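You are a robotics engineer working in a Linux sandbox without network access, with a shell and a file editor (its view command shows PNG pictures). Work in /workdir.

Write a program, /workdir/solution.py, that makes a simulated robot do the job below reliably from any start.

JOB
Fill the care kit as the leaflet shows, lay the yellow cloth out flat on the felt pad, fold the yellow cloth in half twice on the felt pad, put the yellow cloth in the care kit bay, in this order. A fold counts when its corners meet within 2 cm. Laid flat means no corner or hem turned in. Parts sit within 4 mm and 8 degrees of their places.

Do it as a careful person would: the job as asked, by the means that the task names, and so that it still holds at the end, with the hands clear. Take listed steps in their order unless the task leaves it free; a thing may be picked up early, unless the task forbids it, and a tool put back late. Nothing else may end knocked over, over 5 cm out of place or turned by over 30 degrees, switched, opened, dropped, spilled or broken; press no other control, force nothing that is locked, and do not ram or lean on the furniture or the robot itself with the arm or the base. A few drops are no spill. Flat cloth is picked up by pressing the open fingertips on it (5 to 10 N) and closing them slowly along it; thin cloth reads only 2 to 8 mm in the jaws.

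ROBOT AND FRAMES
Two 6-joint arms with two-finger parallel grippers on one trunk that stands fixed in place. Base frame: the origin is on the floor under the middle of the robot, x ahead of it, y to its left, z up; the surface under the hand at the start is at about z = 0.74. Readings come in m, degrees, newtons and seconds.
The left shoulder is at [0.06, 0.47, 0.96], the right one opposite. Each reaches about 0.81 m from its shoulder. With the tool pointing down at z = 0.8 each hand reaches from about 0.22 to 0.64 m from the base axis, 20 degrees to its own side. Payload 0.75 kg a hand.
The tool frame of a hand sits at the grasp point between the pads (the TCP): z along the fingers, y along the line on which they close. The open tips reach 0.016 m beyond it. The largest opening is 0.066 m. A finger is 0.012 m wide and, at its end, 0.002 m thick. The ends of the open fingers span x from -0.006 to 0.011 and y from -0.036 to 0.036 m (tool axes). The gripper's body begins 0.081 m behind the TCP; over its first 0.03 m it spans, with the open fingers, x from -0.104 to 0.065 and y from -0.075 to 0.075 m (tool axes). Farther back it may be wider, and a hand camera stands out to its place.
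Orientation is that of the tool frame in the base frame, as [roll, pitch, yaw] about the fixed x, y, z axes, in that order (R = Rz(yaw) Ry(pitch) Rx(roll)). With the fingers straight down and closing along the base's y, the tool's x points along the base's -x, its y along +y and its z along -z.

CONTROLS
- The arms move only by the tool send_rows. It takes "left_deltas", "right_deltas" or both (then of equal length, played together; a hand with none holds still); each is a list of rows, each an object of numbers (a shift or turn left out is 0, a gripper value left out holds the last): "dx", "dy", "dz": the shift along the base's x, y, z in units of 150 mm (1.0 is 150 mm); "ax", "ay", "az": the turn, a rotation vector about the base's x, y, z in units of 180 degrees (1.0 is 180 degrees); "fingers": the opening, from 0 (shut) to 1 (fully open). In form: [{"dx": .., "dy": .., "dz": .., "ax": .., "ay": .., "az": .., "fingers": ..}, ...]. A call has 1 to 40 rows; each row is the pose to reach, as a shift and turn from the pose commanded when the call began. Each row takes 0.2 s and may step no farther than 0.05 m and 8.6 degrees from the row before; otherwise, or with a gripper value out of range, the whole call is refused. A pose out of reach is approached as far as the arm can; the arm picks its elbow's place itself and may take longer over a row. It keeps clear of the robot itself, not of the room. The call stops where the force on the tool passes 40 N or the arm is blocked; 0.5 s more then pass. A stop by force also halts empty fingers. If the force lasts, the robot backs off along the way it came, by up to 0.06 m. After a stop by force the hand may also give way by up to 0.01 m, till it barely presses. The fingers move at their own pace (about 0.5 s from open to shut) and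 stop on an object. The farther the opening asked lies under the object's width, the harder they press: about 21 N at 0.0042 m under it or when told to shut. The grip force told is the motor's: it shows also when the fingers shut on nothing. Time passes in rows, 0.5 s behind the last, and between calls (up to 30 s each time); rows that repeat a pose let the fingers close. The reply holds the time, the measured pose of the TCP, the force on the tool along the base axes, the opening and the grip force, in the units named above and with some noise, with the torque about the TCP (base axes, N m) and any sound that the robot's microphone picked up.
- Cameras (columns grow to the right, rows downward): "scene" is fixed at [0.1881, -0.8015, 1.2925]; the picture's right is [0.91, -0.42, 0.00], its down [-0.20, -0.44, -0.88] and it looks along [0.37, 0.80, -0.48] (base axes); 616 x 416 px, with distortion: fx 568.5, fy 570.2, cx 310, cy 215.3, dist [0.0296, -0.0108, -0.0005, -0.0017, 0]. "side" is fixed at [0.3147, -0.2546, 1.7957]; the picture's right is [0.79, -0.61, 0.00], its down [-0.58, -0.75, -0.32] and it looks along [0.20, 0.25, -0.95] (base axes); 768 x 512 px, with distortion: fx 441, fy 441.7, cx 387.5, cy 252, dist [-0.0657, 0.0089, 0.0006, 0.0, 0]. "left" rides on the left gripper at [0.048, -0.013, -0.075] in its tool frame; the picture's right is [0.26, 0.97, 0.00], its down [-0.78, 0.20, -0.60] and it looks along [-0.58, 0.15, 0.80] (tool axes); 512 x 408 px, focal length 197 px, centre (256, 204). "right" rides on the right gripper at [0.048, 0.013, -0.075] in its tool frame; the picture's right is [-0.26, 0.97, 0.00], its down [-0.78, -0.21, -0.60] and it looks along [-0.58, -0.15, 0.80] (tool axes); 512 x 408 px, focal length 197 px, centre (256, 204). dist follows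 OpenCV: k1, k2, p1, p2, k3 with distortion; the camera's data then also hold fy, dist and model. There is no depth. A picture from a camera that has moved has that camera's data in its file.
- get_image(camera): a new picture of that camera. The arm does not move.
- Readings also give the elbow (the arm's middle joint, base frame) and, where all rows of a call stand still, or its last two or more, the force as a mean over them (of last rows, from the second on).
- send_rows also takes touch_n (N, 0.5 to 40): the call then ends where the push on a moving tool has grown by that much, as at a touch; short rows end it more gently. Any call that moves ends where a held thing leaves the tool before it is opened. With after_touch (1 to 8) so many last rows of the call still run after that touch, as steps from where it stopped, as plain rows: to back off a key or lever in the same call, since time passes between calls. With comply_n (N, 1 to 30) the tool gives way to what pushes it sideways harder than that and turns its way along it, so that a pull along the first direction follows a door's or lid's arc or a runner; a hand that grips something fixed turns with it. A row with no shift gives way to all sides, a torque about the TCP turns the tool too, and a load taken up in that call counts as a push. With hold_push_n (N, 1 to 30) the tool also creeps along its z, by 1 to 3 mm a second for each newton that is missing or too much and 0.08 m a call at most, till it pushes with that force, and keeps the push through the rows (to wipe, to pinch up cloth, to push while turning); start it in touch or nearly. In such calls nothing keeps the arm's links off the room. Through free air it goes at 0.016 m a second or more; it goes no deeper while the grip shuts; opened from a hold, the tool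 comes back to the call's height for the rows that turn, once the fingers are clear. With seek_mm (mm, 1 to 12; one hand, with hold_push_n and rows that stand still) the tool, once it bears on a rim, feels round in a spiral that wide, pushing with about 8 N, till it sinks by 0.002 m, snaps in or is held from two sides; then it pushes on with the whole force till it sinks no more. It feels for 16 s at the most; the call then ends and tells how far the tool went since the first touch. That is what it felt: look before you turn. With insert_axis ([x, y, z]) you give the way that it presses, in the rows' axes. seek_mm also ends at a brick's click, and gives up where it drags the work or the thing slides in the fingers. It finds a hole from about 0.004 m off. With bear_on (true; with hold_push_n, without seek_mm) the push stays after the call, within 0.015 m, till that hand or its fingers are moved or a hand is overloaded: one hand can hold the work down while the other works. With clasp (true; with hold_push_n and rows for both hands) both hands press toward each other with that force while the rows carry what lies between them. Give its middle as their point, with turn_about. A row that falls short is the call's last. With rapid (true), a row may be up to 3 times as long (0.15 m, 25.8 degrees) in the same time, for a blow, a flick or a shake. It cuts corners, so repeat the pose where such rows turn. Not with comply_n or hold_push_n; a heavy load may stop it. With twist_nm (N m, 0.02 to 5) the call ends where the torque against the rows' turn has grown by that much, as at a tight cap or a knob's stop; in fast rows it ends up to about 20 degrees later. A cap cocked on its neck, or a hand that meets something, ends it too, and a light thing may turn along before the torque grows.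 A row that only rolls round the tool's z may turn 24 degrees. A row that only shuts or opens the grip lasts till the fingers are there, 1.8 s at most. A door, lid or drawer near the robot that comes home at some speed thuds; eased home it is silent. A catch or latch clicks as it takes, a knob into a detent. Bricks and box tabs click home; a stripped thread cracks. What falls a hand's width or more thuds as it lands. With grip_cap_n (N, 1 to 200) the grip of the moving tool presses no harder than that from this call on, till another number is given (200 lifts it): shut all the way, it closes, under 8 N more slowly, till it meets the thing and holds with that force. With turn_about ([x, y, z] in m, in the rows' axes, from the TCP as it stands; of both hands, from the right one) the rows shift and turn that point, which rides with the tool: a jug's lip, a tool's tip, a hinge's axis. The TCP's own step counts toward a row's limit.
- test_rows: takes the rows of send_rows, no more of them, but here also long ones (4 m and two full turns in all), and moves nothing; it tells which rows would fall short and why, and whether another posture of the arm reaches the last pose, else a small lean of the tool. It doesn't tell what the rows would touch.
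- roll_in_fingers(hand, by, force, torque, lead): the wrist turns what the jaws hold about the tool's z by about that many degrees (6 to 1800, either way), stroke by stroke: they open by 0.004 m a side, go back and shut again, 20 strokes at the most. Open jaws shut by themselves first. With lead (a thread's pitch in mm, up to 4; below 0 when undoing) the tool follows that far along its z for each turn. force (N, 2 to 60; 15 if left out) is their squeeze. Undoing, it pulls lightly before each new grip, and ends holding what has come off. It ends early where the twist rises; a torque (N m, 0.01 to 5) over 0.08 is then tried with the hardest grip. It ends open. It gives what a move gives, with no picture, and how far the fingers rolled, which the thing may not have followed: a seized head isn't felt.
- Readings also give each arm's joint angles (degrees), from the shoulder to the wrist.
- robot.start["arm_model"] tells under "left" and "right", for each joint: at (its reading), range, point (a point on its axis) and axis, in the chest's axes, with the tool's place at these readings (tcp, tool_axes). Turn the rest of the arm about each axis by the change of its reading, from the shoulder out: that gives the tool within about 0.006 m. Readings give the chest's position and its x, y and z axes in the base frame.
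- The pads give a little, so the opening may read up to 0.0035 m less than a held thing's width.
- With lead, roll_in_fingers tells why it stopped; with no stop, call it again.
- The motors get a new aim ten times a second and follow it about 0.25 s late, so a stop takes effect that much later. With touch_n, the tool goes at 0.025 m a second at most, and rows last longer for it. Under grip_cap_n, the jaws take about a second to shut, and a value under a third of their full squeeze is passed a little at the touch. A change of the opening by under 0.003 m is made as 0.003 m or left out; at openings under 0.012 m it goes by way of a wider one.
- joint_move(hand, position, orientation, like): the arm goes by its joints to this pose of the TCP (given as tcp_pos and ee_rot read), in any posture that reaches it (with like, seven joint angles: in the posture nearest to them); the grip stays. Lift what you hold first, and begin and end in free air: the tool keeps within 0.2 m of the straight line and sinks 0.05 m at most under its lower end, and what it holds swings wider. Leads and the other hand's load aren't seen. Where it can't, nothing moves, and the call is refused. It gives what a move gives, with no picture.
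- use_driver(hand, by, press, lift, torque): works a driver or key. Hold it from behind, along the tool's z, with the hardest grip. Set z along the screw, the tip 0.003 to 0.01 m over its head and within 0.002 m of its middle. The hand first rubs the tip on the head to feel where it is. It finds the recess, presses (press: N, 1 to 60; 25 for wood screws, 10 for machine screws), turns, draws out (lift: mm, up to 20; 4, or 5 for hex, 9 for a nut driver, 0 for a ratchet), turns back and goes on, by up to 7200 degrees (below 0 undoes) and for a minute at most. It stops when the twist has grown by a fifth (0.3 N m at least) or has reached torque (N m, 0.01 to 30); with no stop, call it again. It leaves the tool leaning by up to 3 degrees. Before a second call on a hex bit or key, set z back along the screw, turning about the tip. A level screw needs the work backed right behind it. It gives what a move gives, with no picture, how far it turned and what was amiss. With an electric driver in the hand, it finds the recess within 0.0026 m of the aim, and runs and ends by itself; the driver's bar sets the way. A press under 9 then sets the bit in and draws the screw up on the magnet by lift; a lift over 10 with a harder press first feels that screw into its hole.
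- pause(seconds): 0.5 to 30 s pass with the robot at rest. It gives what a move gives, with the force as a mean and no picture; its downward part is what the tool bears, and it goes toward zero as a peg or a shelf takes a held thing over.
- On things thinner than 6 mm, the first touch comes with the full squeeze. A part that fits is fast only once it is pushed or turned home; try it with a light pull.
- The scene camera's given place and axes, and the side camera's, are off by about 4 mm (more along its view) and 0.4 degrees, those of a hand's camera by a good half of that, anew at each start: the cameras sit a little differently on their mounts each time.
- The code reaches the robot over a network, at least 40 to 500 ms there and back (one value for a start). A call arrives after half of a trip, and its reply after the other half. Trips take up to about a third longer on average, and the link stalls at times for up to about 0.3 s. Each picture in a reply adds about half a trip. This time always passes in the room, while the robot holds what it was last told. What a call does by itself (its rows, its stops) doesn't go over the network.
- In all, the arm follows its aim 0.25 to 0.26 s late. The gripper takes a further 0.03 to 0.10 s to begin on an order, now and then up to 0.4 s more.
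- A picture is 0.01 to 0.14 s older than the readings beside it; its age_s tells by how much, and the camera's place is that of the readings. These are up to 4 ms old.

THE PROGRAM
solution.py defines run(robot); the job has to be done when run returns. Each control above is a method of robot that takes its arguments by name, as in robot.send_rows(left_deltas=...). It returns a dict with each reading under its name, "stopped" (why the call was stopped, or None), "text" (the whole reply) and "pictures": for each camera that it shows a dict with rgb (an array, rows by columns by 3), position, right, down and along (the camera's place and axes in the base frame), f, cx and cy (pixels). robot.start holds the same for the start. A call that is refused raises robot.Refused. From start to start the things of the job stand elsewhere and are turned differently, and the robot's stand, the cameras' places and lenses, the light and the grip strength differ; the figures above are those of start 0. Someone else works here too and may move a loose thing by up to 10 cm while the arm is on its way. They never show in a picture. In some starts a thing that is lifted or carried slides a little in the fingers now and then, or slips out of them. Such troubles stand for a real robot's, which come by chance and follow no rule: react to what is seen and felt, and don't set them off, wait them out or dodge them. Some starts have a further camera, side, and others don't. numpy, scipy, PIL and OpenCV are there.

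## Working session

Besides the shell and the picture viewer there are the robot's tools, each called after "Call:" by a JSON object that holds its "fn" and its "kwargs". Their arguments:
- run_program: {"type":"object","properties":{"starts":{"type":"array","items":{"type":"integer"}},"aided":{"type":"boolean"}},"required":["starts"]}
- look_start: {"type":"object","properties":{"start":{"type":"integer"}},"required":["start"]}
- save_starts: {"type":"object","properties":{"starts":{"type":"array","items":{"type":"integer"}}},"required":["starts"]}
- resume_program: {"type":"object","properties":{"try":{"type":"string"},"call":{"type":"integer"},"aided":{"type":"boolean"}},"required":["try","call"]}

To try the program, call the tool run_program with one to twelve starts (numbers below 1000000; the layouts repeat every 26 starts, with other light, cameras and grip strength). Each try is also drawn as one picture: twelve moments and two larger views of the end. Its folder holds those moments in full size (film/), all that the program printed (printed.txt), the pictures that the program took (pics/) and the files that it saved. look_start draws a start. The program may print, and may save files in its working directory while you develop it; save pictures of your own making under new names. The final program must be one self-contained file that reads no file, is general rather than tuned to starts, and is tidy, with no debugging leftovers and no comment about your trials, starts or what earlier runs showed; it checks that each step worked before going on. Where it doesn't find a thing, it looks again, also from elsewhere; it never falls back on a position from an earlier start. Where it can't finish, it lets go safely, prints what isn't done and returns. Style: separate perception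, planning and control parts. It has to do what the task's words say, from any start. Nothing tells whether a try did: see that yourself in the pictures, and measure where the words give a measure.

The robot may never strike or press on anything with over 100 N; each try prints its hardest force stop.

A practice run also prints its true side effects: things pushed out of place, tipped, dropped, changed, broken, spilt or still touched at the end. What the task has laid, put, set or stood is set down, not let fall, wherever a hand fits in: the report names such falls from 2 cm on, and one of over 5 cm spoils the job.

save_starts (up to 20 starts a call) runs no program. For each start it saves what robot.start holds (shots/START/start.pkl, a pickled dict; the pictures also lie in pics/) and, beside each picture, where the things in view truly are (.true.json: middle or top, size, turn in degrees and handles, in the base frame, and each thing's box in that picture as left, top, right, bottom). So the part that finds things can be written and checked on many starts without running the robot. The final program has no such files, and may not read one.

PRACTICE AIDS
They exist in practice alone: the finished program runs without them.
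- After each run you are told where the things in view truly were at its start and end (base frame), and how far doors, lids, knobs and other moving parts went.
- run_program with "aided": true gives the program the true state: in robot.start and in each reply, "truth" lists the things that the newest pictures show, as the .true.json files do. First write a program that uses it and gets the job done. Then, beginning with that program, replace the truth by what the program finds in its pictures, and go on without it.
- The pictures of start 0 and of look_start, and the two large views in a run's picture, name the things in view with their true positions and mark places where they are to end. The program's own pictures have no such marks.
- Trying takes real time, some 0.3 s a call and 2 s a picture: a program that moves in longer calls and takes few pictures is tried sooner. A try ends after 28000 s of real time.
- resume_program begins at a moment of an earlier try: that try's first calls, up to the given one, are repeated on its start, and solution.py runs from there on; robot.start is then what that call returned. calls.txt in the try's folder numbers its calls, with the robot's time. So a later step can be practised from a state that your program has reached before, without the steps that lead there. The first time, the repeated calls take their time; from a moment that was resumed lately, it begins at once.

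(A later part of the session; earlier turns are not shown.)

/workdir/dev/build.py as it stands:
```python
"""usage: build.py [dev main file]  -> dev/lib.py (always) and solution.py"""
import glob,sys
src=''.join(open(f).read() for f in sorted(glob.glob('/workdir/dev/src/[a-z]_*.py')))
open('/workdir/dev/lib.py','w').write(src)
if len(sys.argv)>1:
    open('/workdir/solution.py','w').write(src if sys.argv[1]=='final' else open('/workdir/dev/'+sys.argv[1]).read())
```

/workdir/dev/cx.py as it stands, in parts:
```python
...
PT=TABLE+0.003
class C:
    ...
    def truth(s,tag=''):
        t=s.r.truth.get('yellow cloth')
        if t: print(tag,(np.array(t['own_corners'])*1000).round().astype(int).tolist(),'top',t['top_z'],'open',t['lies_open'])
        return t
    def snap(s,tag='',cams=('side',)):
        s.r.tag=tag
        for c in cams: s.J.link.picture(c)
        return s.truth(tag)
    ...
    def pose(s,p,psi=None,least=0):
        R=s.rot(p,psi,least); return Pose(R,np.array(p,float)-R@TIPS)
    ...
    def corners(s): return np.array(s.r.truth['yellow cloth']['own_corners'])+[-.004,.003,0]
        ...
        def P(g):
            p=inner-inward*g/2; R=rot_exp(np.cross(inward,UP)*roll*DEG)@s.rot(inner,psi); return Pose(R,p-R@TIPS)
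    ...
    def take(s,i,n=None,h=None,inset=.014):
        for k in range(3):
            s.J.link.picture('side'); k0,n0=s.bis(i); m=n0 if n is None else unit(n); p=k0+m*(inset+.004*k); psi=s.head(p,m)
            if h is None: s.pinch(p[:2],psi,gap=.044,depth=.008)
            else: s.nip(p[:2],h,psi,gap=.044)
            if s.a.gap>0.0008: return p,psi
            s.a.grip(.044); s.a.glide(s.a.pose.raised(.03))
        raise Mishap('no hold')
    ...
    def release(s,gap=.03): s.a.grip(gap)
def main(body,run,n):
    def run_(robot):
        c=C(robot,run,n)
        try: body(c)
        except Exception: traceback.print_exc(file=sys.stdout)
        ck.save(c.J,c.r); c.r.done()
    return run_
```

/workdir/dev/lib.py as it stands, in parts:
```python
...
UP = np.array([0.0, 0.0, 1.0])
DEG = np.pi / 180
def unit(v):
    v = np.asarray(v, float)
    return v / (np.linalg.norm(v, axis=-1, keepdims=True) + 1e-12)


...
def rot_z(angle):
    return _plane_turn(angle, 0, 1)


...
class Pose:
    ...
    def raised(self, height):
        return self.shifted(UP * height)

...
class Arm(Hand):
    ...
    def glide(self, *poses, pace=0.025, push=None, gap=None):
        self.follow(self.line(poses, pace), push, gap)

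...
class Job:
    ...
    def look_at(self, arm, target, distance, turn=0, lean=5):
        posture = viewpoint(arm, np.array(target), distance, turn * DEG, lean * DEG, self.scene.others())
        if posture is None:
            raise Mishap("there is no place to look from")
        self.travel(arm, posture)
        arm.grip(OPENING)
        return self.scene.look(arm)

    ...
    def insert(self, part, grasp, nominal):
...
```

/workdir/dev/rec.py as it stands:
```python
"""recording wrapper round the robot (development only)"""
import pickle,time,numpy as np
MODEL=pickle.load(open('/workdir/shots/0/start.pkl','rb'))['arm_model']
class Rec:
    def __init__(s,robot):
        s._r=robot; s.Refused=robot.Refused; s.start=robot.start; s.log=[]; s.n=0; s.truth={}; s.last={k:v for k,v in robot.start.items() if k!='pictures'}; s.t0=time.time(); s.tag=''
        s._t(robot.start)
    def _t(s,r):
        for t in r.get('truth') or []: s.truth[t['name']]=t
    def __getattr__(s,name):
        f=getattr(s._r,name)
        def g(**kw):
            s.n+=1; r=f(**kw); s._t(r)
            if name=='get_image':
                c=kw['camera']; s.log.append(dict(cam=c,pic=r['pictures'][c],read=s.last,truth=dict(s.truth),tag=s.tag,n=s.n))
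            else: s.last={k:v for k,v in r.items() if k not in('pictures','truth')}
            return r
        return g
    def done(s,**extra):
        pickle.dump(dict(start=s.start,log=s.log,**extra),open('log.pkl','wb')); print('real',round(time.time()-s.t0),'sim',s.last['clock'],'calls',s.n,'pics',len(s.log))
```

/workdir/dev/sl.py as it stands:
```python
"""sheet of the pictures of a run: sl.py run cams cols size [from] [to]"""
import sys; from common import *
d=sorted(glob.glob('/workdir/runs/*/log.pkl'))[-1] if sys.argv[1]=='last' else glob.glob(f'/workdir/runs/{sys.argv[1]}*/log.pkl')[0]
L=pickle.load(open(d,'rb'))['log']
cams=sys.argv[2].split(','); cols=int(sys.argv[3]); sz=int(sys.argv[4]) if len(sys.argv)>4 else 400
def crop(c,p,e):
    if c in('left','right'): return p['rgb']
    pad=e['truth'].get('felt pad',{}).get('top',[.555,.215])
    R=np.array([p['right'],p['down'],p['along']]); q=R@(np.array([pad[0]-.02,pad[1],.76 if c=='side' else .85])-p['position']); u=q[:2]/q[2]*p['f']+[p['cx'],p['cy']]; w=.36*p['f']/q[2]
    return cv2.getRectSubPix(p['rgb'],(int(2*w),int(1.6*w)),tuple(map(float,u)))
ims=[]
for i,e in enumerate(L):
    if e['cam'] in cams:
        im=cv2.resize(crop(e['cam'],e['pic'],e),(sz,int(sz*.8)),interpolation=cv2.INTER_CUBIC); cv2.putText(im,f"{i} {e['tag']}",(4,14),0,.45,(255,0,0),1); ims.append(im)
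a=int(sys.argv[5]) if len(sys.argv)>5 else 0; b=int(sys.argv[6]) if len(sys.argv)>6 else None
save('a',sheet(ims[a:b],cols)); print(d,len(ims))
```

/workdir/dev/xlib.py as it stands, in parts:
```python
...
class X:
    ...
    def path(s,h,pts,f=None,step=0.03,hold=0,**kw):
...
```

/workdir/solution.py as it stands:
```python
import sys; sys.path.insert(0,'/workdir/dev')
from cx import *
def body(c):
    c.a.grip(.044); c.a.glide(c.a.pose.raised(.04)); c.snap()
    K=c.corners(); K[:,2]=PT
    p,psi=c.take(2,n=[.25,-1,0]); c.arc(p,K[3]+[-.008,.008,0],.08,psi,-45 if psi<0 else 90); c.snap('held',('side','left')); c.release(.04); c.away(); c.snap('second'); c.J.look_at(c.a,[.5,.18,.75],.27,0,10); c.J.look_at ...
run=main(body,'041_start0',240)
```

```bash
cd /workdir/dev; cat src/c_perception.py
```

```text
# ======================================================================================
# Perception: pictures, and the fitting of shapes to their colours and edges
# ======================================================================================

RANDOM = np.random.default_rng(0)
ODD_COLOUR = 0.05      # the density of colours that no material explains


def camera_pose(picture):
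    axes = np.array([picture["right"], picture["down"], picture["along"]]).T
    return Pose(Rotation.from_matrix(axes).as_matrix(), np.array(picture["position"], float))


def sample(image, pixels):
    """An image's values at fractional pixels of any shape; zero outside it."""
    flat = pixels.reshape(-1, 2).astype(np.float32)
    padded = np.vstack([flat, np.zeros((-len(flat) % 1000, 2), np.float32)]).reshape(-1, 1000, 2)
    values = cv2.remap(image, padded, None, cv2.INTER_LINEAR)
    return values.reshape(padded.size // 2, -1)[:len(flat)].reshape(pixels.shape[:-1] + image.shape[2:])


def table_gain(rgb):
    """How much brighter than TABLE_COLOUR the table shows in a picture, by channel."""
    colours = rgb[::2, ::2].reshape(-1, 3).astype(float)
    blue = colours[(colours[:, 2] > 1.22 * colours[:, 0]) & (colours[:, 1] > colours[:, 0]) & (colours[:, 2] > 80)]
    return np.median(blue, axis=0) / TABLE_COLOUR if len(blue) > 500 else np.ones(3)


class View:
    """A picture with the camera's pose, in colours that are evened out by the gain."""

    def __init__(self, picture, pose, gain):
        self.pose = pose
        self.focal = np.array([picture["f"], picture.get("fy", picture["f"])])
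        self.centre = np.array([picture["cx"], picture["cy"]]) - 0.5
        rgb = np.ascontiguousarray(picture["rgb"])
        if "dist" in picture:
            matrix = np.vstack([np.c_[np.diag(self.focal), self.centre], UP])
            rgb = cv2.undistort(rgb, matrix, np.array(picture["dist"], float))
        self.rgb = (rgb / gain).astype(np.float32)
        self.clear = np.zeros(rgb.shape[:2], np.float32)
        self.clear[2:-2, 2:-2] = 1
        self._likelihoods = {}
        self.expect([])

    def project(self, points):
        return self.project_local(self.pose.local(points))

    def project_local(self, points):
        return points[..., :2] / np.maximum(points[..., 2:], 0.004) * self.focal + self.centre

    def rays(self, pixels):
        flat = (np.asarray(pixels) - self.centre) / self.focal
        return np.concatenate([flat, np.ones_like(flat[..., :1])], -1) @ self.pose.R.T

    def on_level(self, pixels, height):
        rays = self.rays(pixels)
        return self.pose.p + rays * (height - self.pose.p[2]) / np.minimum(rays[..., 2:], -1e-3)

    def paint(self, image, points, value, margin=0):
        """Fills the picture of the convex hull of points."""
        local = self.pose.local(points)
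        ahead, behind = local[local[:, 2] > 0.004], local[local[:, 2] <= 0.004]
        if len(ahead):
            a, b = ahead[:, None], behind[None]
            crossings = (a + (b - a) * (a[..., 2:] - 0.004) / (a[..., 2:] - b[..., 2:])).reshape(-1, 3)
            pixels = self.project_local(np.vstack([ahead, crossings]))
            hull = cv2.convexHull(np.round(pixels).astype(np.int32))
            cv2.fillConvexPoly(image, hull, value)
            if margin:
                cv2.polylines(image, [hull], True, value, 2 * margin)

    def hide_fingers(self, tool, gap):
        for piece, side in itertools.product(FINGER, (1, -1)):
            self.paint(self.clear, tool.apply((piece + [0, gap / 2, 0]) * [1, side, 1]), 0, margin=2)

    def likelihood(self, material):
        if material not in self._likelihoods:
            logs = np.log(cv2.GaussianBlur(self.rgb, (0, 0), 0.6) + 8)
            tone = np.dstack([logs[..., 0] - logs[..., 1], logs[..., 2] - logs[..., 1], np.log(self.rgb.mean(2) + 8)])
            mean, spread = np.array(MATERIALS[material], np.float32)
            misfit = (((tone - mean) / spread) ** 2).sum(2)
            self._likelihoods[material] = (1 + misfit / 7) ** -5 / (14 * spread.prod()) + np.float32(ODD_COLOUR)
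        return self._likelihoods[material]

    def expect(self, grounds, covers=()):
        """Tells what lies behind a thing that is looked for, and what may stand before it."""
        self.grounds, self.covers = list(grounds), list(covers)
        self._evidence = {}

    def table_top(self):
        """The pixels within the outline of the bare table."""
        bare = cv2.morphologyEx((self.likelihood("table") > 40).astype(np.uint8), cv2.MORPH_OPEN, np.ones((7, 7)))
        _, labels, stats, centres = cv2.connectedComponentsWithStats(bare)
        spots = self.on_level(centres, TABLE)[:, :2]
        inside = np.all((spots > WORK_AREA[0]) & (spots < WORK_AREA[1]), axis=1)
        keep = (stats[:, cv2.CC_STAT_AREA] > 300) & inside
        keep[1 + np.argmax(np.r_[stats[1:, cv2.CC_STAT_AREA], -1]):][:1] = True
        pixels, top = cv2.findNonZero(bare * keep[labels]), np.zeros_like(self.clear)
        return top if pixels is None else cv2.fillConvexPoly(top, cv2.convexHull(pixels), 1)

    def evidence(self, material):
        """By pixel, how much better a material explains the colour than what is expected there."""
        if "ground" not in self._evidence:
            ground, known = self.likelihood("table"), self.table_top()
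            for thing in self.grounds:
                area = np.zeros_like(known)
                self.paint(area, thing.pose.apply(thing.shape.corners), 1, margin=1)
                ground = np.where(area > 0, np.maximum(ground, self.likelihood(thing.shape.solids[0].material)), ground)
                known = np.maximum(known, area)
            for thing in self.covers:
                self.paint(known, thing.pose.apply(thing.shape.corners), 0)
            self.known, self._evidence["ground"] = known * self.clear, ground
        if material not in self._evidence:
            odds = np.log(self.likelihood(material) / self._evidence["ground"])
            self._evidence[material] = np.dstack([np.clip(odds, -3, 5) * self.known, self.known])
        return self._evidence[material]

    def sees(self, points, things):
        """Which points are neither behind the fingers nor behind one of the things."""
        seen = (sample(self.clear, self.project(points)) > 0.99) & (self.pose.local(points)[:, 2] > 0.02)
        rays, lengths = unit(self.pose.p - points), np.linalg.norm(self.pose.p - points, axis=1)
        for thing in things:
            nearest = ((thing.middle - points) * rays).sum(1)
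            near = seen & (np.linalg.norm(points + nearest[:, None] * rays - thing.middle, axis=1) < thing.shape.extent)
            ends = np.clip(nearest[near, None] + [-thing.shape.extent, thing.shape.extent], 0.003, lengths[near, None])
            sight = points[near, None] + np.linspace(*ends.T, 24, axis=1)[..., None] * rays[near, None]
            seen[near] = thing.distance(sight).min(1, initial=1) > -0.0004
        return seen


def colour_match(view, shape, R, p, thin=1):
    """For many poses: the summed evidence for the shape, and the pixels that it was seen in."""
    total = np.zeros((len(p), 2))
    turned = (view.pose.R.T @ R).astype(np.float32).swapaxes(-1, -2)
    origin = view.pose.local(p).astype(np.float32)[:, None]
    for material, points, faces in shape.skin:
        local = points[::thin].astype(np.float32) @ turned + origin
        facing = -(local * (faces[::thin].astype(np.float32) @ turned)).sum(-1)
        area = np.maximum(facing, 0) / np.maximum(local[..., 2], 0.03) ** 3 * view.focal.prod() * thin
        total += np.einsum("ij,ijk->ik", area, sample(view.evidence(material), view.project_local(local)))
    return total.T


def colour_score(views, shape, R, p, thin=1):
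    """For many poses: the mean evidence in each view, summed. A view that shows little counts for less."""
    score = 0
    for view in views:
        evidence, pixels = colour_match(view, shape, R, p, thin)
        distance = np.linalg.norm(p + R[..., 2] * shape.height / 2 - view.pose.p, axis=-1)
        whole = view.focal.prod() * shape.radius * (shape.radius + shape.height) / np.maximum(distance, 0.05) ** 2
        score = score + evidence / (pixels + 0.3 * whole + 20)
    return score


def climb(score, pose, basis, rounds=10, count=200):
    """Cross-entropy search for the nudge of a pose, within about `basis`, that scores best."""
    size = basis.shape[1]
    mean, spread = np.zeros(size), np.eye(size)
    for turn in range(rounds):
        draws = RANDOM.multivariate_normal(mean, spread, count)
        steps = draws @ basis.T
        scores = score(rot_exp(steps[:, :3]) @ pose.R, pose.p + steps[:, 3:], turn / rounds)
        best = draws[np.argsort(-scores * (1 - 0.002 * np.sign(scores) * (draws ** 2).sum(1)))[:count // 8]]
        mean, spread = best.mean(0), 0.75 * np.cov(best.T) + 0.25 * spread
    return mean


def fit_colours(views, thing, basis, thin=3):
    best = climb(lambda R, p, _: sum(colour_match(view, thing.shape, R, p, thin)[0] for view in views), thing.pose, basis)
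    return Thing(thing.shape, thing.pose.nudged(basis @ best))


def colour_support(views, thing):
    """The mean evidence for a thing, and the number of pixels that it rests on."""
    evidence, pixels = sum(colour_match(view, thing.shape, thing.pose.R[None], thing.pose.p[None])[:, 0] for view in views)
    return evidence / (pixels + 20), pixels


def edge_frames(view, points, along):
    """The pixels of edge points given in the camera's frame, and the edges' left normals there."""
    pixels = view.project_local(points)
    tangents = unit(view.project_local(points + 1e-3 * along) - pixels)
    return pixels, np.stack([tangents[..., 1], -tangents[..., 0]], -1)


def colour_rise(change, contrast):
    signed = np.any(contrast != 0, axis=-1)
    return np.where(signed, (change * contrast).sum(-1), np.linalg.norm(change, axis=-1) / 1.5)


def find_edges(view, outline, pose, reach):
    """For each point, its pixel, its normal, how far along that the edge lies, and whether there is one."""
    local = view.pose.inverse() @ pose
    pixels, normals = edge_frames(view, local.apply(outline.points), outline.along @ local.R.T)
    steps = np.arange(-reach - 1.25, reach + 1.3, 0.5)
    lines = pixels[:, None] + steps[:, None] * normals[:, None]
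    aside = normals[:, None, ::-1] * [1, -1]
    profile = sum(sample(view.rgb, lines + k * aside) for k in (-1, 0, 1)) / 3
    rise = colour_rise(profile[:, 3:] - profile[:, :-3], outline.contrast[:, None])
    places = (steps[3:] + steps[:-3]) / 2
    peak = np.argmax(rise[:, 1:-1] * np.exp(-0.5 * (places[1:-1] / reach) ** 2), axis=1) + 1
    before, best, after = (rise[np.arange(len(peak)), peak + k] for k in (-1, 0, 1))
    offsets = places[peak] + 0.25 * (before - after) / np.minimum(before - 2 * best + after, -1e-6)
    return pixels, normals, offsets, (best > 7) & (best >= before) & (best >= after)


@dataclass
class Fit:
    pose: Pose
    step: np.ndarray          # in units of the basis
    doubt: np.ndarray         # its covariance
    support: float            # the share of the visible outline that lies on edges
    count: int


def fit_edges(view, outline, pose, basis, step=None, noise=1.0):
    """Nudges a pose within about `basis` till its outline lies on the picture's nearest edges."""
    size = basis.shape[1]
    step = np.zeros(size) if step is None else step
    if len(outline.points) < 5:
        return Fit(pose, np.zeros(size), np.eye(size), 0.0, 0)
    for reach in (5, 3, 2, 2):
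        moved = pose.nudged(basis @ step)
        pixels, normals, offsets, found = find_edges(view, outline, moved, reach)
        points = moved.apply(outline.points)
        depths = view.pose.local(points)[:, 2]
        slack = 0.7 + 0.00022 * view.focal[0] / depths
        gradient = np.c_[normals * view.focal, -(normals * (pixels - view.centre)).sum(1)] @ view.pose.R.T / depths[:, None]
        A = np.c_[np.cross(points - moved.p, gradient), gradient] @ basis
        change = np.zeros(size)
        for scale in reach * np.array([0.6, 0.4, 0.25, 0.25]):
            misses = (offsets - A @ change) / slack
            weights = found / (1 + (misses / scale) ** 2) / (noise * slack) ** 2
            doubt = np.linalg.inv(A.T * weights @ A + np.eye(size))
            change = doubt @ (A.T * weights @ offsets - step)
        step = step + change
    hits = found & (np.abs(offsets - A @ change) < slack)
    return Fit(pose.nudged(basis @ step), step, doubt, hits.mean(), hits.sum())


def seek_edges(view, outline, pose, basis, blur=4.0):
    """A rough step toward the picture's edges, from too far off for `fit_edges`."""
    outline = outline.where(slice(None, None, 1 + len(outline.points) // 300))

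    def score(R, p, progress):
        width = max(1.0, blur * (1 - progress))
        smooth = cv2.GaussianBlur(view.rgb, (0, 0), width)
        turned = (view.pose.R.T @ R).swapaxes(-1, -2)
        pixels, normals = edge_frames(view, outline.points @ turned + view.pose.local(p)[:, None], outline.along @ turned)
        change = sample(smooth, pixels + width * normals) - sample(smooth, pixels - width * normals)
        return (np.tanh(colour_rise(change, outline.contrast) / 25) * sample(view.clear, pixels)).sum(1)

    return climb(score, pose, basis, rounds=12, count=320)


def fit_outline(view, outline, pose, basis, noise=1.0):
    """Fits an outline to the nearest edges, or to farther ones where those suit it better."""
    fits = [fit_edges(view, outline, pose, basis, noise=noise)]
    if fits[0].support < 0.88 and len(outline.points) >= 5:
        fits.append(fit_edges(view, outline, pose, basis, seek_edges(view, outline, pose, basis), noise))
    return max(fits, key=lambda fit: fit.support - 0.004 * fit.step @ fit.step)


def visible_outline(view, thing, others=()):
    """The part of a thing's outline that is in sight, thinned to a few pixels, and its share of the whole."""
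    outline = thing.shape.outline(thing.pose.local(view.pose.p))
    cells = np.round(view.project(thing.pose.apply(outline.points)) / 4)
    outline = outline.where(np.unique(cells, axis=0, return_index=True)[1])
    seen = view.sees(thing.pose.apply(outline.points), [thing, *others])
    return outline.where(seen), seen.mean()


def search(views, shape, rests, turns, area=WORK_AREA):
    """The best pose of a shape on the table. `rests` are its ways to lie there, as poses over the origin."""
    spacing = float(np.clip(shape.radius / 2, 0.007, 0.03))
    places = np.stack(np.meshgrid(*[np.arange(a, b + spacing, spacing) for a, b in zip(*area)], [0]), -1).reshape(-1, 3)
    thin = max(1, sum(len(points) for _, points, _ in shape.skin) // 70) | 1
    candidates = []
    for rest, turn in itertools.product(rests, turns):
        pose = upright(0, 0, 0, turn) @ rest
        scores = colour_score(views, shape, pose.R[None], places + pose.p, thin)
        candidates.append((scores.max(), pose.shifted(places[np.argmax(scores)])))
    things = []
    for _, pose in sorted(candidates, key=lambda candidate: -candidate[0])[:3]:
        basis = freedom(pose, [UP * 0.25], np.eye(3)[:2] * spacing, pivot=Thing(shape, pose).middle)
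        things.append(fit_colours(views, Thing(shape, pose), basis))
    return max(things, key=lambda thing: colour_score(views, shape, thing.pose.R[None], thing.pose.p[None])[0])


class Calibration:
    """A Kalman filter over what is not known of the arms, and over the places of the tray and the pad.

    Each arm has constant joint offsets, play that changes with its posture, and its camera's seat."""

    SPREADS = {"offsets": np.array([1.5, 1.5, 2.0, 3.0, 3.0, 3.0]) * DEG,
               "play": np.array([0.08, 0.10, 0.12, 0.2, 0.2, 0.2]) * DEG,
               "seat": np.r_[np.full(3, 0.25 * DEG), np.full(3, 0.003)]}
    LOOSE = np.array([8 * DEG, 0.03, 0.03])

    def __init__(self, hands, landmarks):
        sizes = [((hand, kind), 6) for hand in hands for kind in self.SPREADS] + [(name, 3) for name in landmarks]
        ends = np.cumsum([size for _, size in sizes])
        self.at = {key: slice(end - size, end) for (key, size), end in zip(sizes, ends)}
        self.state = np.zeros(ends[-1])
        self.doubt = np.diag(np.concatenate([self.SPREADS.get(key[1], self.LOOSE) for key, _ in sizes]) ** 2)

    def offsets(self, hand):
        return self.state[self.at[hand, "offsets"]] + self.state[self.at[hand, "play"]]

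    def seat(self, hand):
        return self.state[self.at[hand, "seat"]]

    def landmark(self, name):
        yaw, x, y = self.state[self.at[name]]
        return upright(x, y, TABLE, yaw)

    def loosen(self, key, spread, kept=1.0):
        at = self.at[key]
        self.state[at] *= kept
        self.doubt[at] *= kept
        self.doubt[:, at] *= kept
        self.doubt[at, at] += np.diag(np.square(spread))

    def place(self, name, pose):
        self.loosen(name, self.LOOSE, kept=0)
        self.state[self.at[name]] = pose.yaw, pose.p[0], pose.p[1]

    def moved(self, hand, angle):
        kept = np.exp(-angle / (40 * DEG))
        self.loosen((hand, "play"), self.SPREADS["play"] * np.sqrt(1 - kept ** 2), kept)

    def effects(self, eye, pose, landmark=None):
        """How each unknown moves a thing in the sight of a hand's camera; without a landmark, the hand itself."""
        axes, points, R, _ = eye.kin.chain(eye.posture)
        J = np.zeros((6, len(self.state)))
        J[:, self.at[eye.hand, "seat"]] = -freedom(pose, R.T, R.T, pivot=eye.camera.p)
        if landmark:
            joints = -np.vstack([axes.T, np.cross(axes, pose.p - points).T])
            J[:, self.at[eye.hand, "offsets"]] = J[:, self.at[eye.hand, "play"]] = joints
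            J[:, self.at[landmark]] = sliding(pose, 1, 1)
        return J

    def basis(self, J):
        return np.linalg.cholesky(J @ self.doubt @ J.T + 1e-12 * np.eye(6))

    def learn(self, J, step, doubt=None):
        gain = self.doubt @ np.linalg.solve(self.basis(J), J).T
        self.state += gain @ step
        if doubt is not None:
            self.doubt -= gain @ (np.eye(6) - doubt) @ gain.T


class Hand:
    """Where a hand and its camera truly are, by its readings and the calibration."""

    def __init__(self, link, hand, calibration):
        start = link.robot.start
        self.link, self.hand, self.calibration = link, hand, calibration
        self.kin = Kinematics(start["arm_model"][hand], np.array(start["chest position"]))
        self.mount = self._read_pose().inverse() @ camera_pose(start["pictures"][hand])
        self.gain, self.seated = None, False
        self.last_look = self.joints

    def _read_pose(self):
        readings = self.link.readings
        rotation = Rotation.from_euler("xyz", readings[self.hand + "_ee_rot"], degrees=True)
        return Pose(rotation.as_matrix(), np.array(readings[self.hand + "_tcp_pos"]))

    @property
    def joints(self):
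        """The joint readings, sharpened by the finer reading of the tool's place."""
        q = np.array(self.link.readings[self.hand + "_joint angles"])[Kinematics.JOINTS] * DEG
        weights = np.repeat([1 / (0.1 * DEG), 1 / 0.00015], 3)
        A = np.vstack([self.kin.jacobian(q) * weights[:, None], np.eye(6) / (0.04 * DEG)])
        b = np.r_[self.kin.forward(q).step_to(self._read_pose()) * weights, np.zeros(6)]
        return q + np.linalg.lstsq(A, b, rcond=None)[0]

    @property
    def offsets(self):
        return self.calibration.offsets(self.hand)

    @property
    def posture(self):
        return self.joints + self.offsets

    @property
    def pose(self):
        return self.kin.forward(self.posture)

    @property
    def seat(self):
        return self.mount.nudged(self.calibration.seat(self.hand))

    @property
    def camera(self):
        return self.pose @ self.seat

    @property
    def gap(self):
        return self.link.readings[self.hand + "_finger_gap"]

    def look(self):
        picture = self.link.picture(self.hand)
        self.calibration.moved(self.hand, np.abs(self.joints - self.last_look).max())
        self.last_look = self.joints
        if self.gain is None:
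            self.gain = table_gain(picture["rgb"])
        view = View(picture, self.camera, self.gain)
        view.hide_fingers(self.pose, self.gap)
        return view

    def register_fingers(self, view):
        """Finds the camera's seat from a picture of the open fingers. Tells whether they were made out."""
        mirror = [1, np.sign(self.mount.p[1]), 1]
        outline = Outline.join([Outline.of_lines(edge * mirror, 0.001) for edge in FINGER_EDGES])
        view.clear[:] = 1
        for last in (False, True):
            J = self.calibration.effects(self, self.pose)
            fit = fit_outline(view, outline, self.pose, self.calibration.basis(J), noise=1.2)
            if fit.support > 0.7:
                self.calibration.learn(J, fit.step, fit.doubt if last else None)
                view.pose = self.camera
        view.hide_fingers(self.pose, self.gap)
        return fit.support > 0.7

    def register(self, view, name, others):
        """Corrects the calibration, and the view's pose with it, by a landmark.

        Tells whether that was where it should be, or None if too little of it is in sight."""
        before, found = self.calibration.state.copy(), None
        J = self.calibration.effects(self, self.calibration.landmark(name), name)
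        rough = np.linalg.norm(self.calibration.basis(J)[3:]) > 0.006
        for stage in ("colours", "outline", "last")[0 if rough else 2:]:
            thing = Thing(SHAPES[name], self.calibration.landmark(name))
            J = self.calibration.effects(self, thing.pose, name)
            basis, (outline, share) = self.calibration.basis(J), visible_outline(view, thing, others)
            if len(outline.points) < 50 or share < (0.4 if rough or name == "pad" else 0):
                break
            if stage == "colours":
                step = climb(lambda R, p, _: colour_match(view, thing.shape, R, p, 3)[0], thing.pose, 1.5 * basis) * 1.5
            elif stage == "outline":
                step = fit_edges(view, outline, thing.pose, basis, seek_edges(view, outline, thing.pose, basis / 2) / 2).step
            else:
                fit = fit_outline(view, outline, thing.pose, basis)
                step, found = fit.step, fit.support > (0.78 if rough else 0.68) and fit.step @ fit.step < 50
                LOG(f"   reg {self.hand} {name} r{int(rough)} sup {fit.support:.2f} n {fit.count} chi {step @ step:.1f}") if not found or step @ step > 12 or fit.support < .8 else 0
            self.calibration.learn(J, step, fit.doubt if found else None)
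            view.pose = self.camera
        if not found:
            self.calibration.state = before
            view.pose = self.camera
        return found


def LOG(*words):
    print(*words, file=open("log.txt", "a"))


class Scene:
    """Where the things are believed to be. `riders` are the parts in the tray, with their poses in its frame."""

    LANDMARKS = ("tray", "pad")
    GROUNDS = ("tray", "pad", "stick block")

    def __init__(self, link, calibration):
        self.link, self.calibration = link, calibration
        self.things, self.riders = {}, {}

    def others(self, *names):
        return [thing for name, thing in self.things.items() if name not in names]

    def put(self, name, pose):
        self.things[name] = Thing(SHAPES[name], pose)

    def _follow_landmarks(self):
        for name in self.things.keys() & self.LANDMARKS:
            self.put(name, self.calibration.landmark(name))
        for name, pose in self.riders.items():
            self.put(name, self.things["tray"].pose @ pose)

    def _expect(self, views, name, covered=True):
        covers = [thing for other, thing in self.things.items() if other not in (name, *self.GROUNDS)]
        for view in views:
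            view.expect([self.things[ground] for ground in self.GROUNDS if ground != name and ground in self.things],
                        covers if covered else [])

    def fixed_view(self):
        picture = self.link.picture("scene")
        return View(picture, camera_pose(picture), table_gain(picture["rgb"]))

    def look(self, hand, held=None):
        """A picture from a hand, its pose corrected by the landmarks in it."""
        view = hand.look()
        if not hand.seated and hand.gap > OPENING - 0.002:
            hand.seated = hand.register_fingers(view)
        load = [Thing(held.shape, hand.pose @ held.pose)] if held else []
        view.registered = {}
        for name in self.LANDMARKS:
            if name in self.things:
                self._expect([view], name)
                view.registered[name] = hand.register(view, name, self.others(name) + load)
        self._follow_landmarks()
        return view

    def find_landmark(self, name, hand, view):
        """Looks for the tray or the pad anywhere in a hand's view. Tells whether it was found."""
        views = [view, self.fixed_view()]
        self._expect(views, name)
        pose = search(views, SHAPES[name], [STANDING], np.arange(-60, 91, 30) * DEG).pose
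        for turn in (0, np.pi, np.pi / 2):
            self.calibration.place(name, pose @ upright(0, 0, 0, turn))
            if hand.register(view, name, self.others(name)):
                self.put(name, pose)
                self._follow_landmarks()
                return True
        return False

    def find(self, name, views):
        """Looks for a loose thing anywhere, standing or lying. Tells whether it was found."""
        self.things.pop(name, None)
        self.riders.pop(name, None)
        shape = SHAPES[name]
        self._expect(views, name)
        rests = [LEAFLET_REST if shape is LEAFLET else STANDING]
        turns = [0] if shape.round or shape is LEAFLET else np.arange(0, 180, 30) * DEG
        found = [search(views, shape, rests, turns)]
        support = [colour_support(views, found[0])]
        LOG(f"   find {name} {found[0].pose.p.round(3)} {np.round(support[0], 1).tolist()}")
        if support[0][0] > 2 and support[0][1] > 150:
            self.things[name] = found[0]
        return name in self.things

    def find_sticks(self, views):
        """Tells the sticks that are not in the tray apart, in the holes of their block."""
        block = self.things["stick block"].pose
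        sticks = [part for part in PARTS if part.swatch and part.name not in self.riders]
        self._expect(views, None, covered=False)
        holes = block.apply(STICK_HOLES)
        scores = np.array([colour_score(views, stick.shape, block.R[None], holes) for stick in sticks])
        for row, hole in zip(*linear_sum_assignment(-scores)):
            self.things.pop(sticks[row].name, None)
            LOG(f"   stick {sticks[row].name} {scores[row].round(1)}")
            if scores[row, hole] > -1:
                self.put(sticks[row].name, Pose(block.R, holes[hole]))

    def refine(self, name, view):
        """Fits a thing anew to a close view. Tells whether it was there."""
        thing, others = self.things[name], self.others(name)
        self._expect([view], name, covered=False)
        turn = 1e-4 if thing.shape.round and thing.pose.R[2, 2] ** 2 > 0.5 else 3 * DEG
        basis = freedom(thing.pose, [UP * turn], np.diag([0.003, 0.003, 0.0003]), thing.middle)
        fits = [fit_outline(view, visible_outline(view, start, others)[0], start.pose, basis)
                for start in (thing, fit_colours([view], thing, basis[:, :3] * 1.5))]
        fit = max(fits, key=lambda fit: fit.support)
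        evidence, pixels = colour_support([view], Thing(thing.shape, fit.pose))
        LOG(f"   refine {[(round(float(f.support), 2), ((f.pose.p - thing.pose.p) * 1000).round(1).tolist()) for f in fits]} n {fit.count} col {evidence:.1f} {pixels:.0f}")
        if evidence < 0.8 or fit.support < 0.3:
            return False
        self.put(name, fit.pose)
        return True

    def fit_held(self, tool, view, held):
        """How a part sits in the fingers, or None if it isn't made out there."""
        x, y, z = tool.R.T
        pose, fits = tool @ held.pose, []
        for turn, shift in ((1 * DEG, 0.001), (5 * DEG, 0.004)):
            basis = freedom(pose, [y * turn, x * 0.6 * DEG, z * 0.6 * DEG], [x * shift, z * shift, y * 0.0005], tool.apply(PADS))
            fits.append(fit_outline(view, visible_outline(view, Thing(held.shape, pose))[0], pose, basis, noise=1.5))
        LOG(f"   held {[(round(float(f.support), 2), (held.pose.step_to(tool.inverse() @ f.pose) * [57, 57, 57, 1000, 1000, 1000]).round(1).tolist()) for f in fits]} n {fits[0].count}")
        fit = fits[int(fits[1].support > fits[0].support + 0.08)]
        return Thing(held.shape, tool.inverse() @ fit.pose) if fit.support > 0.2 else None
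```

```bash
cd /workdir/dev; cat src/d_planning.py; cat common.py m_fill.py m_c0.py
```

```text
# ======================================================================================
# Planning: clearances, grasps and places to look from
# ======================================================================================

CLEAR_HEIGHT = TABLE + 0.115      # over everything on the table but the leaflet


def _wireframe(corners, spacing):
    """Points on all lines between corners."""
    points = [np.linspace(a, b, int(np.linalg.norm(b - a) / spacing) + 2) for a, b in itertools.combinations(corners, 2)]
    points = np.vstack(points)
    return points[np.unique(np.round(points / spacing), axis=0, return_index=True)[1]]


FINGER_POINTS = np.vstack([FINGER[0], _wireframe(FINGER[0], 0.005), _wireframe(FINGER[1][:6], 0.012)])
BODY_POINTS = np.vstack([_wireframe(np.array(list(itertools.product(*box.T))), 0.022) for box in GRIPPER]
                        + [list(itertools.product(*box.T)) for box in GRIPPER])


def finger_points(gap):
    return np.vstack([(FINGER_POINTS + [0, gap / 2, 0]) * [1, side, 1] for side in (1, -1)])


def room(points, things):
    """How far points are from the table and the things."""
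    free = points[..., 2] - TABLE
    for thing in things:
        near = np.linalg.norm(points - thing.middle, axis=-1) < thing.shape.extent + 0.07
        free[near] = np.minimum(free[near], thing.distance(points[near]))
    return np.minimum(free, 0.07)


def clearance(kin, postures, gap, things, target=None):
    """For each posture, how far the arm keeps from the things. The fingers may be close to the target."""
    _, joints, R, tcp = kin.chain(postures)
    around = [*things, target] if target else things
    fingers = room(finger_points(gap) @ R.swapaxes(-1, -2) + tcp[:, None], things).min(1)
    body = room(BODY_POINTS @ R.swapaxes(-1, -2) + tcp[:, None], around).min(1)
    forearm = room(np.linspace(joints[:, 2], joints[:, 3], 8, axis=1), around).min(1) - FOREARM_RADIUS
    return np.min([fingers, body - 0.004, forearm], axis=0)


def lowest(pose, gap=OPENING, held=None):
    """The height of the lowest point of the gripper and of a thing that it holds."""
    points = [finger_points(gap), BODY_POINTS] + ([held.pose.apply(held.shape.corners)] if held else [])
    return pose.apply(np.vstack(points))[:, 2].min()


def aloft(pose, held=None):
    """The pose raised till the hand can travel over everything."""
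    return pose.raised(max(0.0, CLEAR_HEIGHT - lowest(pose, held=held)))


def workable(kin, R, p):
    """For many poses: the handier posture, and how awkward it is (infinite where there is none)."""
    options, span = kin.postures(R, p)
    strain = (np.abs(options[..., 3]) / (70 * DEG)) ** 2 + (np.abs(options[..., 5]) / (140 * DEG)) ** 4
    strain += np.maximum(0, 30 - np.abs(options[..., 4]) / DEG) / 10
    strain += (np.maximum(0, span - 0.57)[..., None] / 0.016) ** 2
    strain[~kin.within_limits(options) | (span > kin.REACH)[..., None] | (np.abs(options[..., 4]) < 10 * DEG)] = np.inf
    choice = np.argmin(strain, axis=-1)
    rows = np.arange(len(choice))
    return options[rows, choice], strain[rows, choice]


@dataclass
class Grasp:
    """A way to hold a part. Grasps of the same `hold` sit alike on the part, but for its symmetry."""

    arm: object
    hold: tuple
    tool: Pose
    posture: np.ndarray
    width: float
    gap: float
    cost: float


def grasps(arm, part, pose, things, spares):
    """All ways in which an arm can hold a part at a pose, the fingers open beyond it by one of the spares."""
    azimuths = range(0, 360, 10 if part.shape.round else 90)
    ways = np.array(list(itertools.product(azimuths, range(0, 91, 5), part.grips)))
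    R = pose.R @ tool_rotation(ways[:, 0] * DEG, ways[:, 1] * DEG)
    p = pose.apply(UP * ways[:, 2:]) - R @ PADS
    postures, costs = workable(arm.kin, R, p)
    raised, raised_costs = workable(arm.kin, R, p + UP * 0.08)
    costs += (np.maximum(0, np.abs(ways[:, 1] - 15) - 8) / 24) ** 2 + 20 * (ways[:, 2] - part.grips[0])
    usable = np.isfinite(costs + raised_costs) & (np.abs(raised - postures).max(1) < 50 * DEG) & (np.abs(R[:, 2, 1]) < 0.2)
    widths = np.round([part.width(azimuth * DEG, height) for azimuth, _, height in ways], 4)
    found = []
    for width in set(widths[usable]):
        left = np.flatnonzero(usable & (widths == width))
        for rank, spare in enumerate(spares):
            gap = min(width + spare, OPENING)
            free = clearance(arm.kin, postures[left], gap, things, Thing(part.shape, pose)) if len(left) else np.zeros(0)
            fits = free > (0.0012 if spare == spares[-1] else 0.003)
            for i, space in zip(left[fits], free[fits]):
                facing = round(ways[i, 0] % (part.symmetry / DEG)) if part.symmetry else 0
                cost = costs[i] + max(0, 0.010 - space) / 0.006 + rank + 15 * width
                found.append(Grasp(arm, (arm.hand, facing, *ways[i, 1:]), Pose(R[i], p[i]), postures[i], width, gap, cost))
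            left = left[~fits]
    return found


def pair_up(picks, places):
    """The cheapest pick and place that hold the part in the same way, as (cost, pick, place), or None."""
    picks, places = ({grasp.hold: grasp for grasp in sorted(options, key=lambda grasp: -grasp.cost)}
                     for options in (picks, places))
    pairs = [(picks[hold].cost + places[hold].cost, picks[hold], places[hold]) for hold in picks.keys() & places.keys()]
    return min(pairs, key=lambda pair: pair[0], default=None)


PICK_SPARE, PLACE_SPARE = (0.022, 0.010), (0.014, 0.005)


def plan_carry(arms, part, start, goal, things):
    """The next carry of a part toward its goal, as (pick, place, the pose that it is set down in).

    Where no one grasp does for both ends, the part is first stood on a free spot of the table."""
    picks = [grasp for arm in arms for grasp in grasps(arm, part, start, things, PICK_SPARE)]
    places = [grasp for arm in arms for grasp in grasps(arm, part, goal, things, PLACE_SPARE)]
    if not picks or not places:
        return None
    direct = pair_up(picks, places)
    if direct and direct[0] < 16:
        return direct[1], direct[2], goal
    plans = [(direct[0] - 6, direct[1], direct[2], goal)] if direct else []
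    first, second = (min(options, key=lambda grasp: grasp.cost).arm for options in (picks, places))
    spots = np.array(list(itertools.product(np.arange(0.30, 0.68, 0.02), np.arange(-0.46, 0.46, 0.02), [TABLE + 0.002])))
    space = np.min([thing.distance(spots) for thing in things], axis=0) - part.shape.radius
    stretch = np.max([np.linalg.norm(spots - arm.kin.shoulder, axis=1) for arm in (first, second)], axis=0)
    merit = np.where(space > 0.015, np.minimum(space, 0.07) - np.maximum(stretch, 0.55), -np.inf)
    for _ in range(4):
        spot = spots[np.argmax(merit)]
        merit[np.linalg.norm(spots - spot, axis=1) < 0.05] = -np.inf
        for yaw in np.arange(0, max(part.symmetry, 0.1), 22.5 * DEG):
            relay = upright(spot[0], spot[1], TABLE, yaw)
            there = pair_up(picks, grasps(first, part, relay, things, PICK_SPARE))
            onward = there and pair_up(grasps(second, part, relay, things, PICK_SPARE), places)
            if onward:
                plans.append((there[0] + onward[0], there[1], there[2], relay))
    return min(plans, key=lambda plan: plan[0])[1:] if plans else None


def hover_pose(kin, grasp, things):
    """Where to wait before a grasp: over it, and drawn back as far as lets the camera see the part."""
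    for back in (0.04, 0.03, 0.02, 0.01):
        pose = grasp.tool.shifted(UP * (0.03 + 0.04 - back) - back * grasp.tool.R[:, 2])
        posture = kin.inverse(pose, grasp.posture)
        if posture is not None and clearance(kin, posture[None], grasp.gap, things)[0] > 0.006:
            return pose
    return grasp.tool.raised(0.06)


def viewpoint(arm, target, distance, turn=0.0, lean=5 * DEG, things=()):
    """A posture, near the wished one, whose camera sees a target over the fingers."""
    outward = target - arm.kin.shoulder
    ways = np.array(list(itertools.product(np.arange(-120, 121, 10) * DEG, np.arange(-20, 71, 5) * DEG,
                                           distance * np.array([0.8, 0.9, 1, 1.15, 1.3, 1.6, 2]))))
    R = tool_rotation(np.arctan2(outward[1], outward[0]) + ways[:, 0], ways[:, 1])
    sight = arm.mount.R @ unit([0, -0.45, 1])
    p = target - R @ arm.mount.p - (R @ sight) * ways[:, 2:]
    postures, costs = workable(arm.kin, R, p)
    costs = 0.3 * costs + ((ways[:, 0] - turn) / 0.4) ** 2 + ((ways[:, 1] - lean) / 0.25) ** 2
    costs += (np.log(ways[:, 2] / distance) / 0.15) ** 2
    for i in np.argsort(costs)[:np.isfinite(costs).sum()]:
        if lowest(Pose(R[i], p[i])) > CLEAR_HEIGHT and clearance(arm.kin, postures[i:i + 1], OPENING, things)[0] > 0.025:
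            return postures[i]
    return None


def route(kin, start, end, things, held=None):
    """The postures to swing through so that the arm, and what it holds, stay clear of the things."""
    def free(a, b):
        postures = np.linspace(a, b, int(np.abs(b - a).max() / (4 * DEG)) + 3)
        space = clearance(kin, postures, OPENING, things)
        if held:
            _, _, R, tcp = kin.chain(postures)
            load = held.pose.apply(held.shape.corners[::3]) @ R.swapaxes(-1, -2) + tcp[:, None]
            space = np.minimum(space, room(load, things).min(1))
        return space.min() - min(0.015, space[0] - 0.002, space[-1] - 0.002)

    if free(start, end) >= 0:
        return [end]
    lifts = itertools.product(np.arange(0, 31, 6) * DEG, np.arange(-20, 21, 10) * DEG)
    vias = [(start + end) / 2 + [0, -shoulder, elbow, 0, 0, 0] for shoulder, elbow in lifts]
    vias = [via for via in vias if kin.within_limits(via) and via[2] > kin.crook + 15 * DEG]
    return [max(vias, key=lambda via: min(0, free(start, via), free(via, end))), end]
import pickle, json, numpy as np, cv2, glob, os
def load(s):
    return pickle.load(open(f'/workdir/shots/{s}/start.pkl','rb'))
def truth(s):
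    d={}
    for f in glob.glob(f'/workdir/shots/{s}/pics/*.true.json'):
        for t in json.load(open(f))['things']: d[t['name']]=t
    return d
def save(name,rgb): cv2.imwrite(f'/workdir/view/{name}.png',cv2.cvtColor(np.ascontiguousarray(rgb),cv2.COLOR_RGB2BGR))
def sheet(ims,cols,size=None):
    if size: ims=[cv2.resize(i,size,interpolation=cv2.INTER_AREA) for i in ims]
    h=max(i.shape[0] for i in ims); w=max(i.shape[1] for i in ims)
    rows=(len(ims)+cols-1)//cols
    out=np.zeros((rows*h,cols*w,3),np.uint8)
    for k,i in enumerate(ims):
        if i.ndim==2: i=np.dstack([i]*3)
        out[(k//cols)*h:(k//cols)*h+i.shape[0],(k%cols)*w:(k%cols)*w+i.shape[1]]=i
    return out
import sys; sys.path.insert(0,'/workdir/dev')
from lib import *
from rec import *
import traceback,dbg
def run(robot):
    r=Rec(robot); J=Job(r)
    try:
        J.survey(); print('survey done',r.last['clock'],r.n)
        for p in PARTS:
            r.tag=p.name; J.bring(p); t=r.truth[p.name]; T=r.truth['care kit tray']
            LOG(' TRUE',(upright(*T['centre'][:2],TABLE,(T['yaw']+90)*DEG).local([*t['centre'][:2],t['foot_top_z'][0]])*1000).round(1),t['tilt'],t['yaw']-T['yaw'],T['centre'],r.last['clock'],r.n)
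    except Exception: traceback.print_exc(file=sys.stdout)
    r.done(); dbg.dump()
import sys; sys.path.insert(0,'/workdir/dev')
from lib import *
from rec import *
import traceback,ck
def run(robot):
    r=Rec(robot); J=Job(r)
    try:
        J.survey(); J.park(J.right); ck.save(J,r,'surveyed')
        print(J.scene.things['pad'].pose.p,J.scene.things['pad'].pose.yaw/DEG, J.left.offsets/DEG)
    except Exception: traceback.print_exc(file=sys.stdout)
    r.done()
```

View /workdir/start0/pics/000_scene.png

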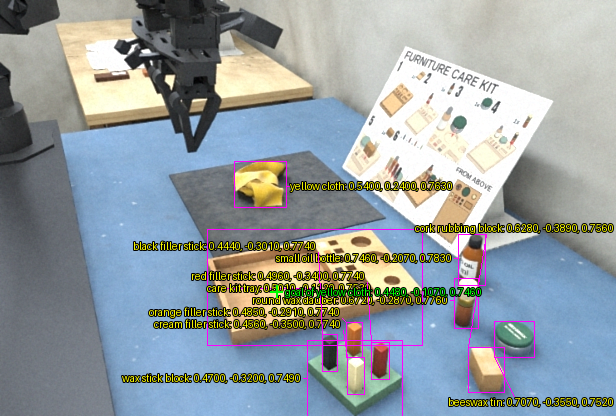

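View /workdir/start0/pics/000_side.png

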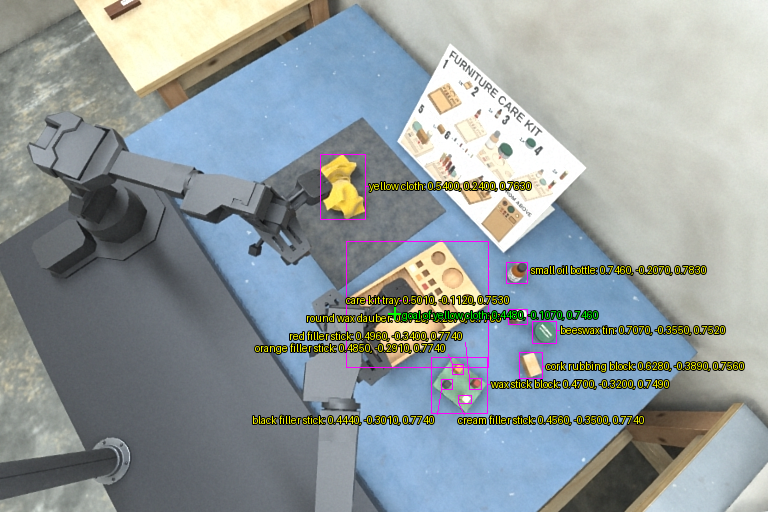

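```bash
cd /workdir/dev; cat >> cx.py <<'EOF'
def _gfold(s,p,q,psi,k=1.0,psi2=None,end=.012,round_=.3):
    psi2=psi if psi2 is None else psi2; p=np.r_[p[:2],PT]; q=np.r_[q[:2],PT+end]; D=np.linalg.norm(q-p); P=[]
    for t in np.linspace(0,1,13)[1:]:
        h=k*D/2*((1-round_)*(1-abs(2*t-1))+round_*np.sin(np.pi*t))
        P.append(s.pose(p+(q-p)*t+UP*h,psi+(psi2-psi)*t))
    s.a.glide(*P,pace=.02)
C.gfold=_gfold
def _top(s,tag,at=(.53,.22),d=.30,turn=0):
    s.r.tag=tag; s.a.glide(s.a.pose.raised(.01),s.a.pose.raised(.06),pace=.03); v=s.J.look_at(s.a,[*at,.745],d,turn,5); s.truth(tag); return v
C.top=_top
EOF
cat > m_c1.py <<'EOF'
import sys; sys.path.insert(0,'/workdir/dev')
from cx import *
def body(c):
    c.snap(); K=c.corners(); K[:,2]=PT
    th=35*DEG; e=K[2]-K[3]; tgt=K[3]+rot_z(th)@e
    p,psi=c.take(2); off=p-K[2]; cr=unit(rot_z(th/2)@e); mir=lambda v,c: 2*(v@c)*c-v
    c.gfold(p,tgt+mir(off,cr),psi,k=.9); c.release(.04); c.top('A')
    p,psi=c.take(3,n=unit(K[1]-K[3])+.3*unit(K[0]-K[3])); off=p-c.corners()[3]*[1,1,0]-UP*PT
    c.gfold(p,K[0]+mir(off,unit(e)),psi,k=.9); c.release(.04); c.top('B'); c.J.look_at(c.a,[.52,.3,.75],.2,60,10)
run=main(body,'037_start0',216)
EOF
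python build.py m_c1.py
```

```text
(no output)
```

Call:
{"fn": "resume_program", "kwargs": {"try": "037_start0", "call": 216, "aided": true}}

```text
start 0: the program ran to its end; ended at 379 s after 29 calls; force stops 0; side effects: none; picture: runs/043_start0/film.png
truly, at the start (base frame, m): care kit tray middle [0.501, -0.112, 0.753], turned -95.0 degrees; small oil bottle middle [0.746, -0.207, 0.783], turned -114.0 degrees; beeswax tin middle [0.707, -0.355, 0.752], turned -89.0 degrees; round wax dauber middle [0.672, -0.287, 0.776], turned -94.0 degrees; cork rubbing block middle [0.628, -0.389, 0.756], turned -110.0 degrees; cream filler stick middle [0.456, -0.35, 0.774], turned -77.0 degrees; orange filler stick middle [0.485, -0.291, 0.774], turned -77.0 degrees; red filler stick middle [0.496, -0.34, 0.774], turned -77.0 degrees; black filler stick middle [0.444, -0.301, 0.774], turned -77.0 degrees; yellow cloth middle [0.54, 0.24, 0.763], its own corners [[0.505, 0.229, 0.744], [0.56, 0.159, 0.744], [0.48, 0.21, 0.769], [0.612, 0.332, 0.748]], 20% lying open; felt pad top [0.555, 0.215, 0.743], turned -90.0 degrees; care kit bay top [0.448, -0.107, 0.746], turned -95.0 degrees; wax stick block middle [0.47, -0.32, 0.749], turned -77.0 degrees
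truly, at the end (base frame, m): care kit tray middle [0.501, -0.112, 0.753], turned -95.0 degrees; small oil bottle middle [0.746, -0.207, 0.783], turned -114.0 degrees; beeswax tin middle [0.707, -0.355, 0.752], turned -89.0 degrees; round wax dauber middle [0.672, -0.287, 0.776], turned -94.0 degrees; cork rubbing block middle [0.628, -0.389, 0.756], turned -110.0 degrees; cream filler stick middle [0.456, -0.35, 0.774], turned -77.0 degrees; orange filler stick middle [0.485, -0.291, 0.774], turned -77.0 degrees; red filler stick middle [0.496, -0.34, 0.774], turned -77.0 degrees; black filler stick middle [0.444, -0.301, 0.774], turned -77.0 degrees; yellow cloth middle [0.472, 0.23, 0.748], its own corners [[0.384, 0.112, 0.744], [0.424, 0.387, 0.744], [0.594, 0.268, 0.75], [0.384, 0.115, 0.763]], 51% lying open; felt pad top [0.555, 0.215, 0.743], turned -90.0 degrees; care kit bay top [0.448, -0.107, 0.746], turned -95.0 degrees; wax stick block middle [0.47, -0.32, 0.749], turned -77.0 degrees; leaflet middle [0.859, 0.066, 0.873], turned -88.0 degrees
 [[381, 113, 744], [422, 388, 744], [691, 350, 751], [643, 83, 747]] top 0.758 open 0.97
pinch [0.676 0.345] tip [0.676  0.3454 0.7421] z0 0.7424 gap 0.0028
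A [[381, 113, 744], [425, 388, 744], [555, 335, 761], [653, 114, 747]] top 0.78 open 0.77
pinch [0.639 0.127] tip [0.634  0.1151 0.7465] z0 0.7463 gap 0.0028
B [[384, 112, 744], [424, 387, 744], [594, 268, 750], [384, 115, 763]] top 0.768 open 0.51
checkpoint  call 245
real 83 sim 378.9 calls 245 pics 6
```

```bash
cd /workdir/dev; python sl.py last left 3 512
```

```text
/workdir/runs/043_start0/log.pkl 3
```

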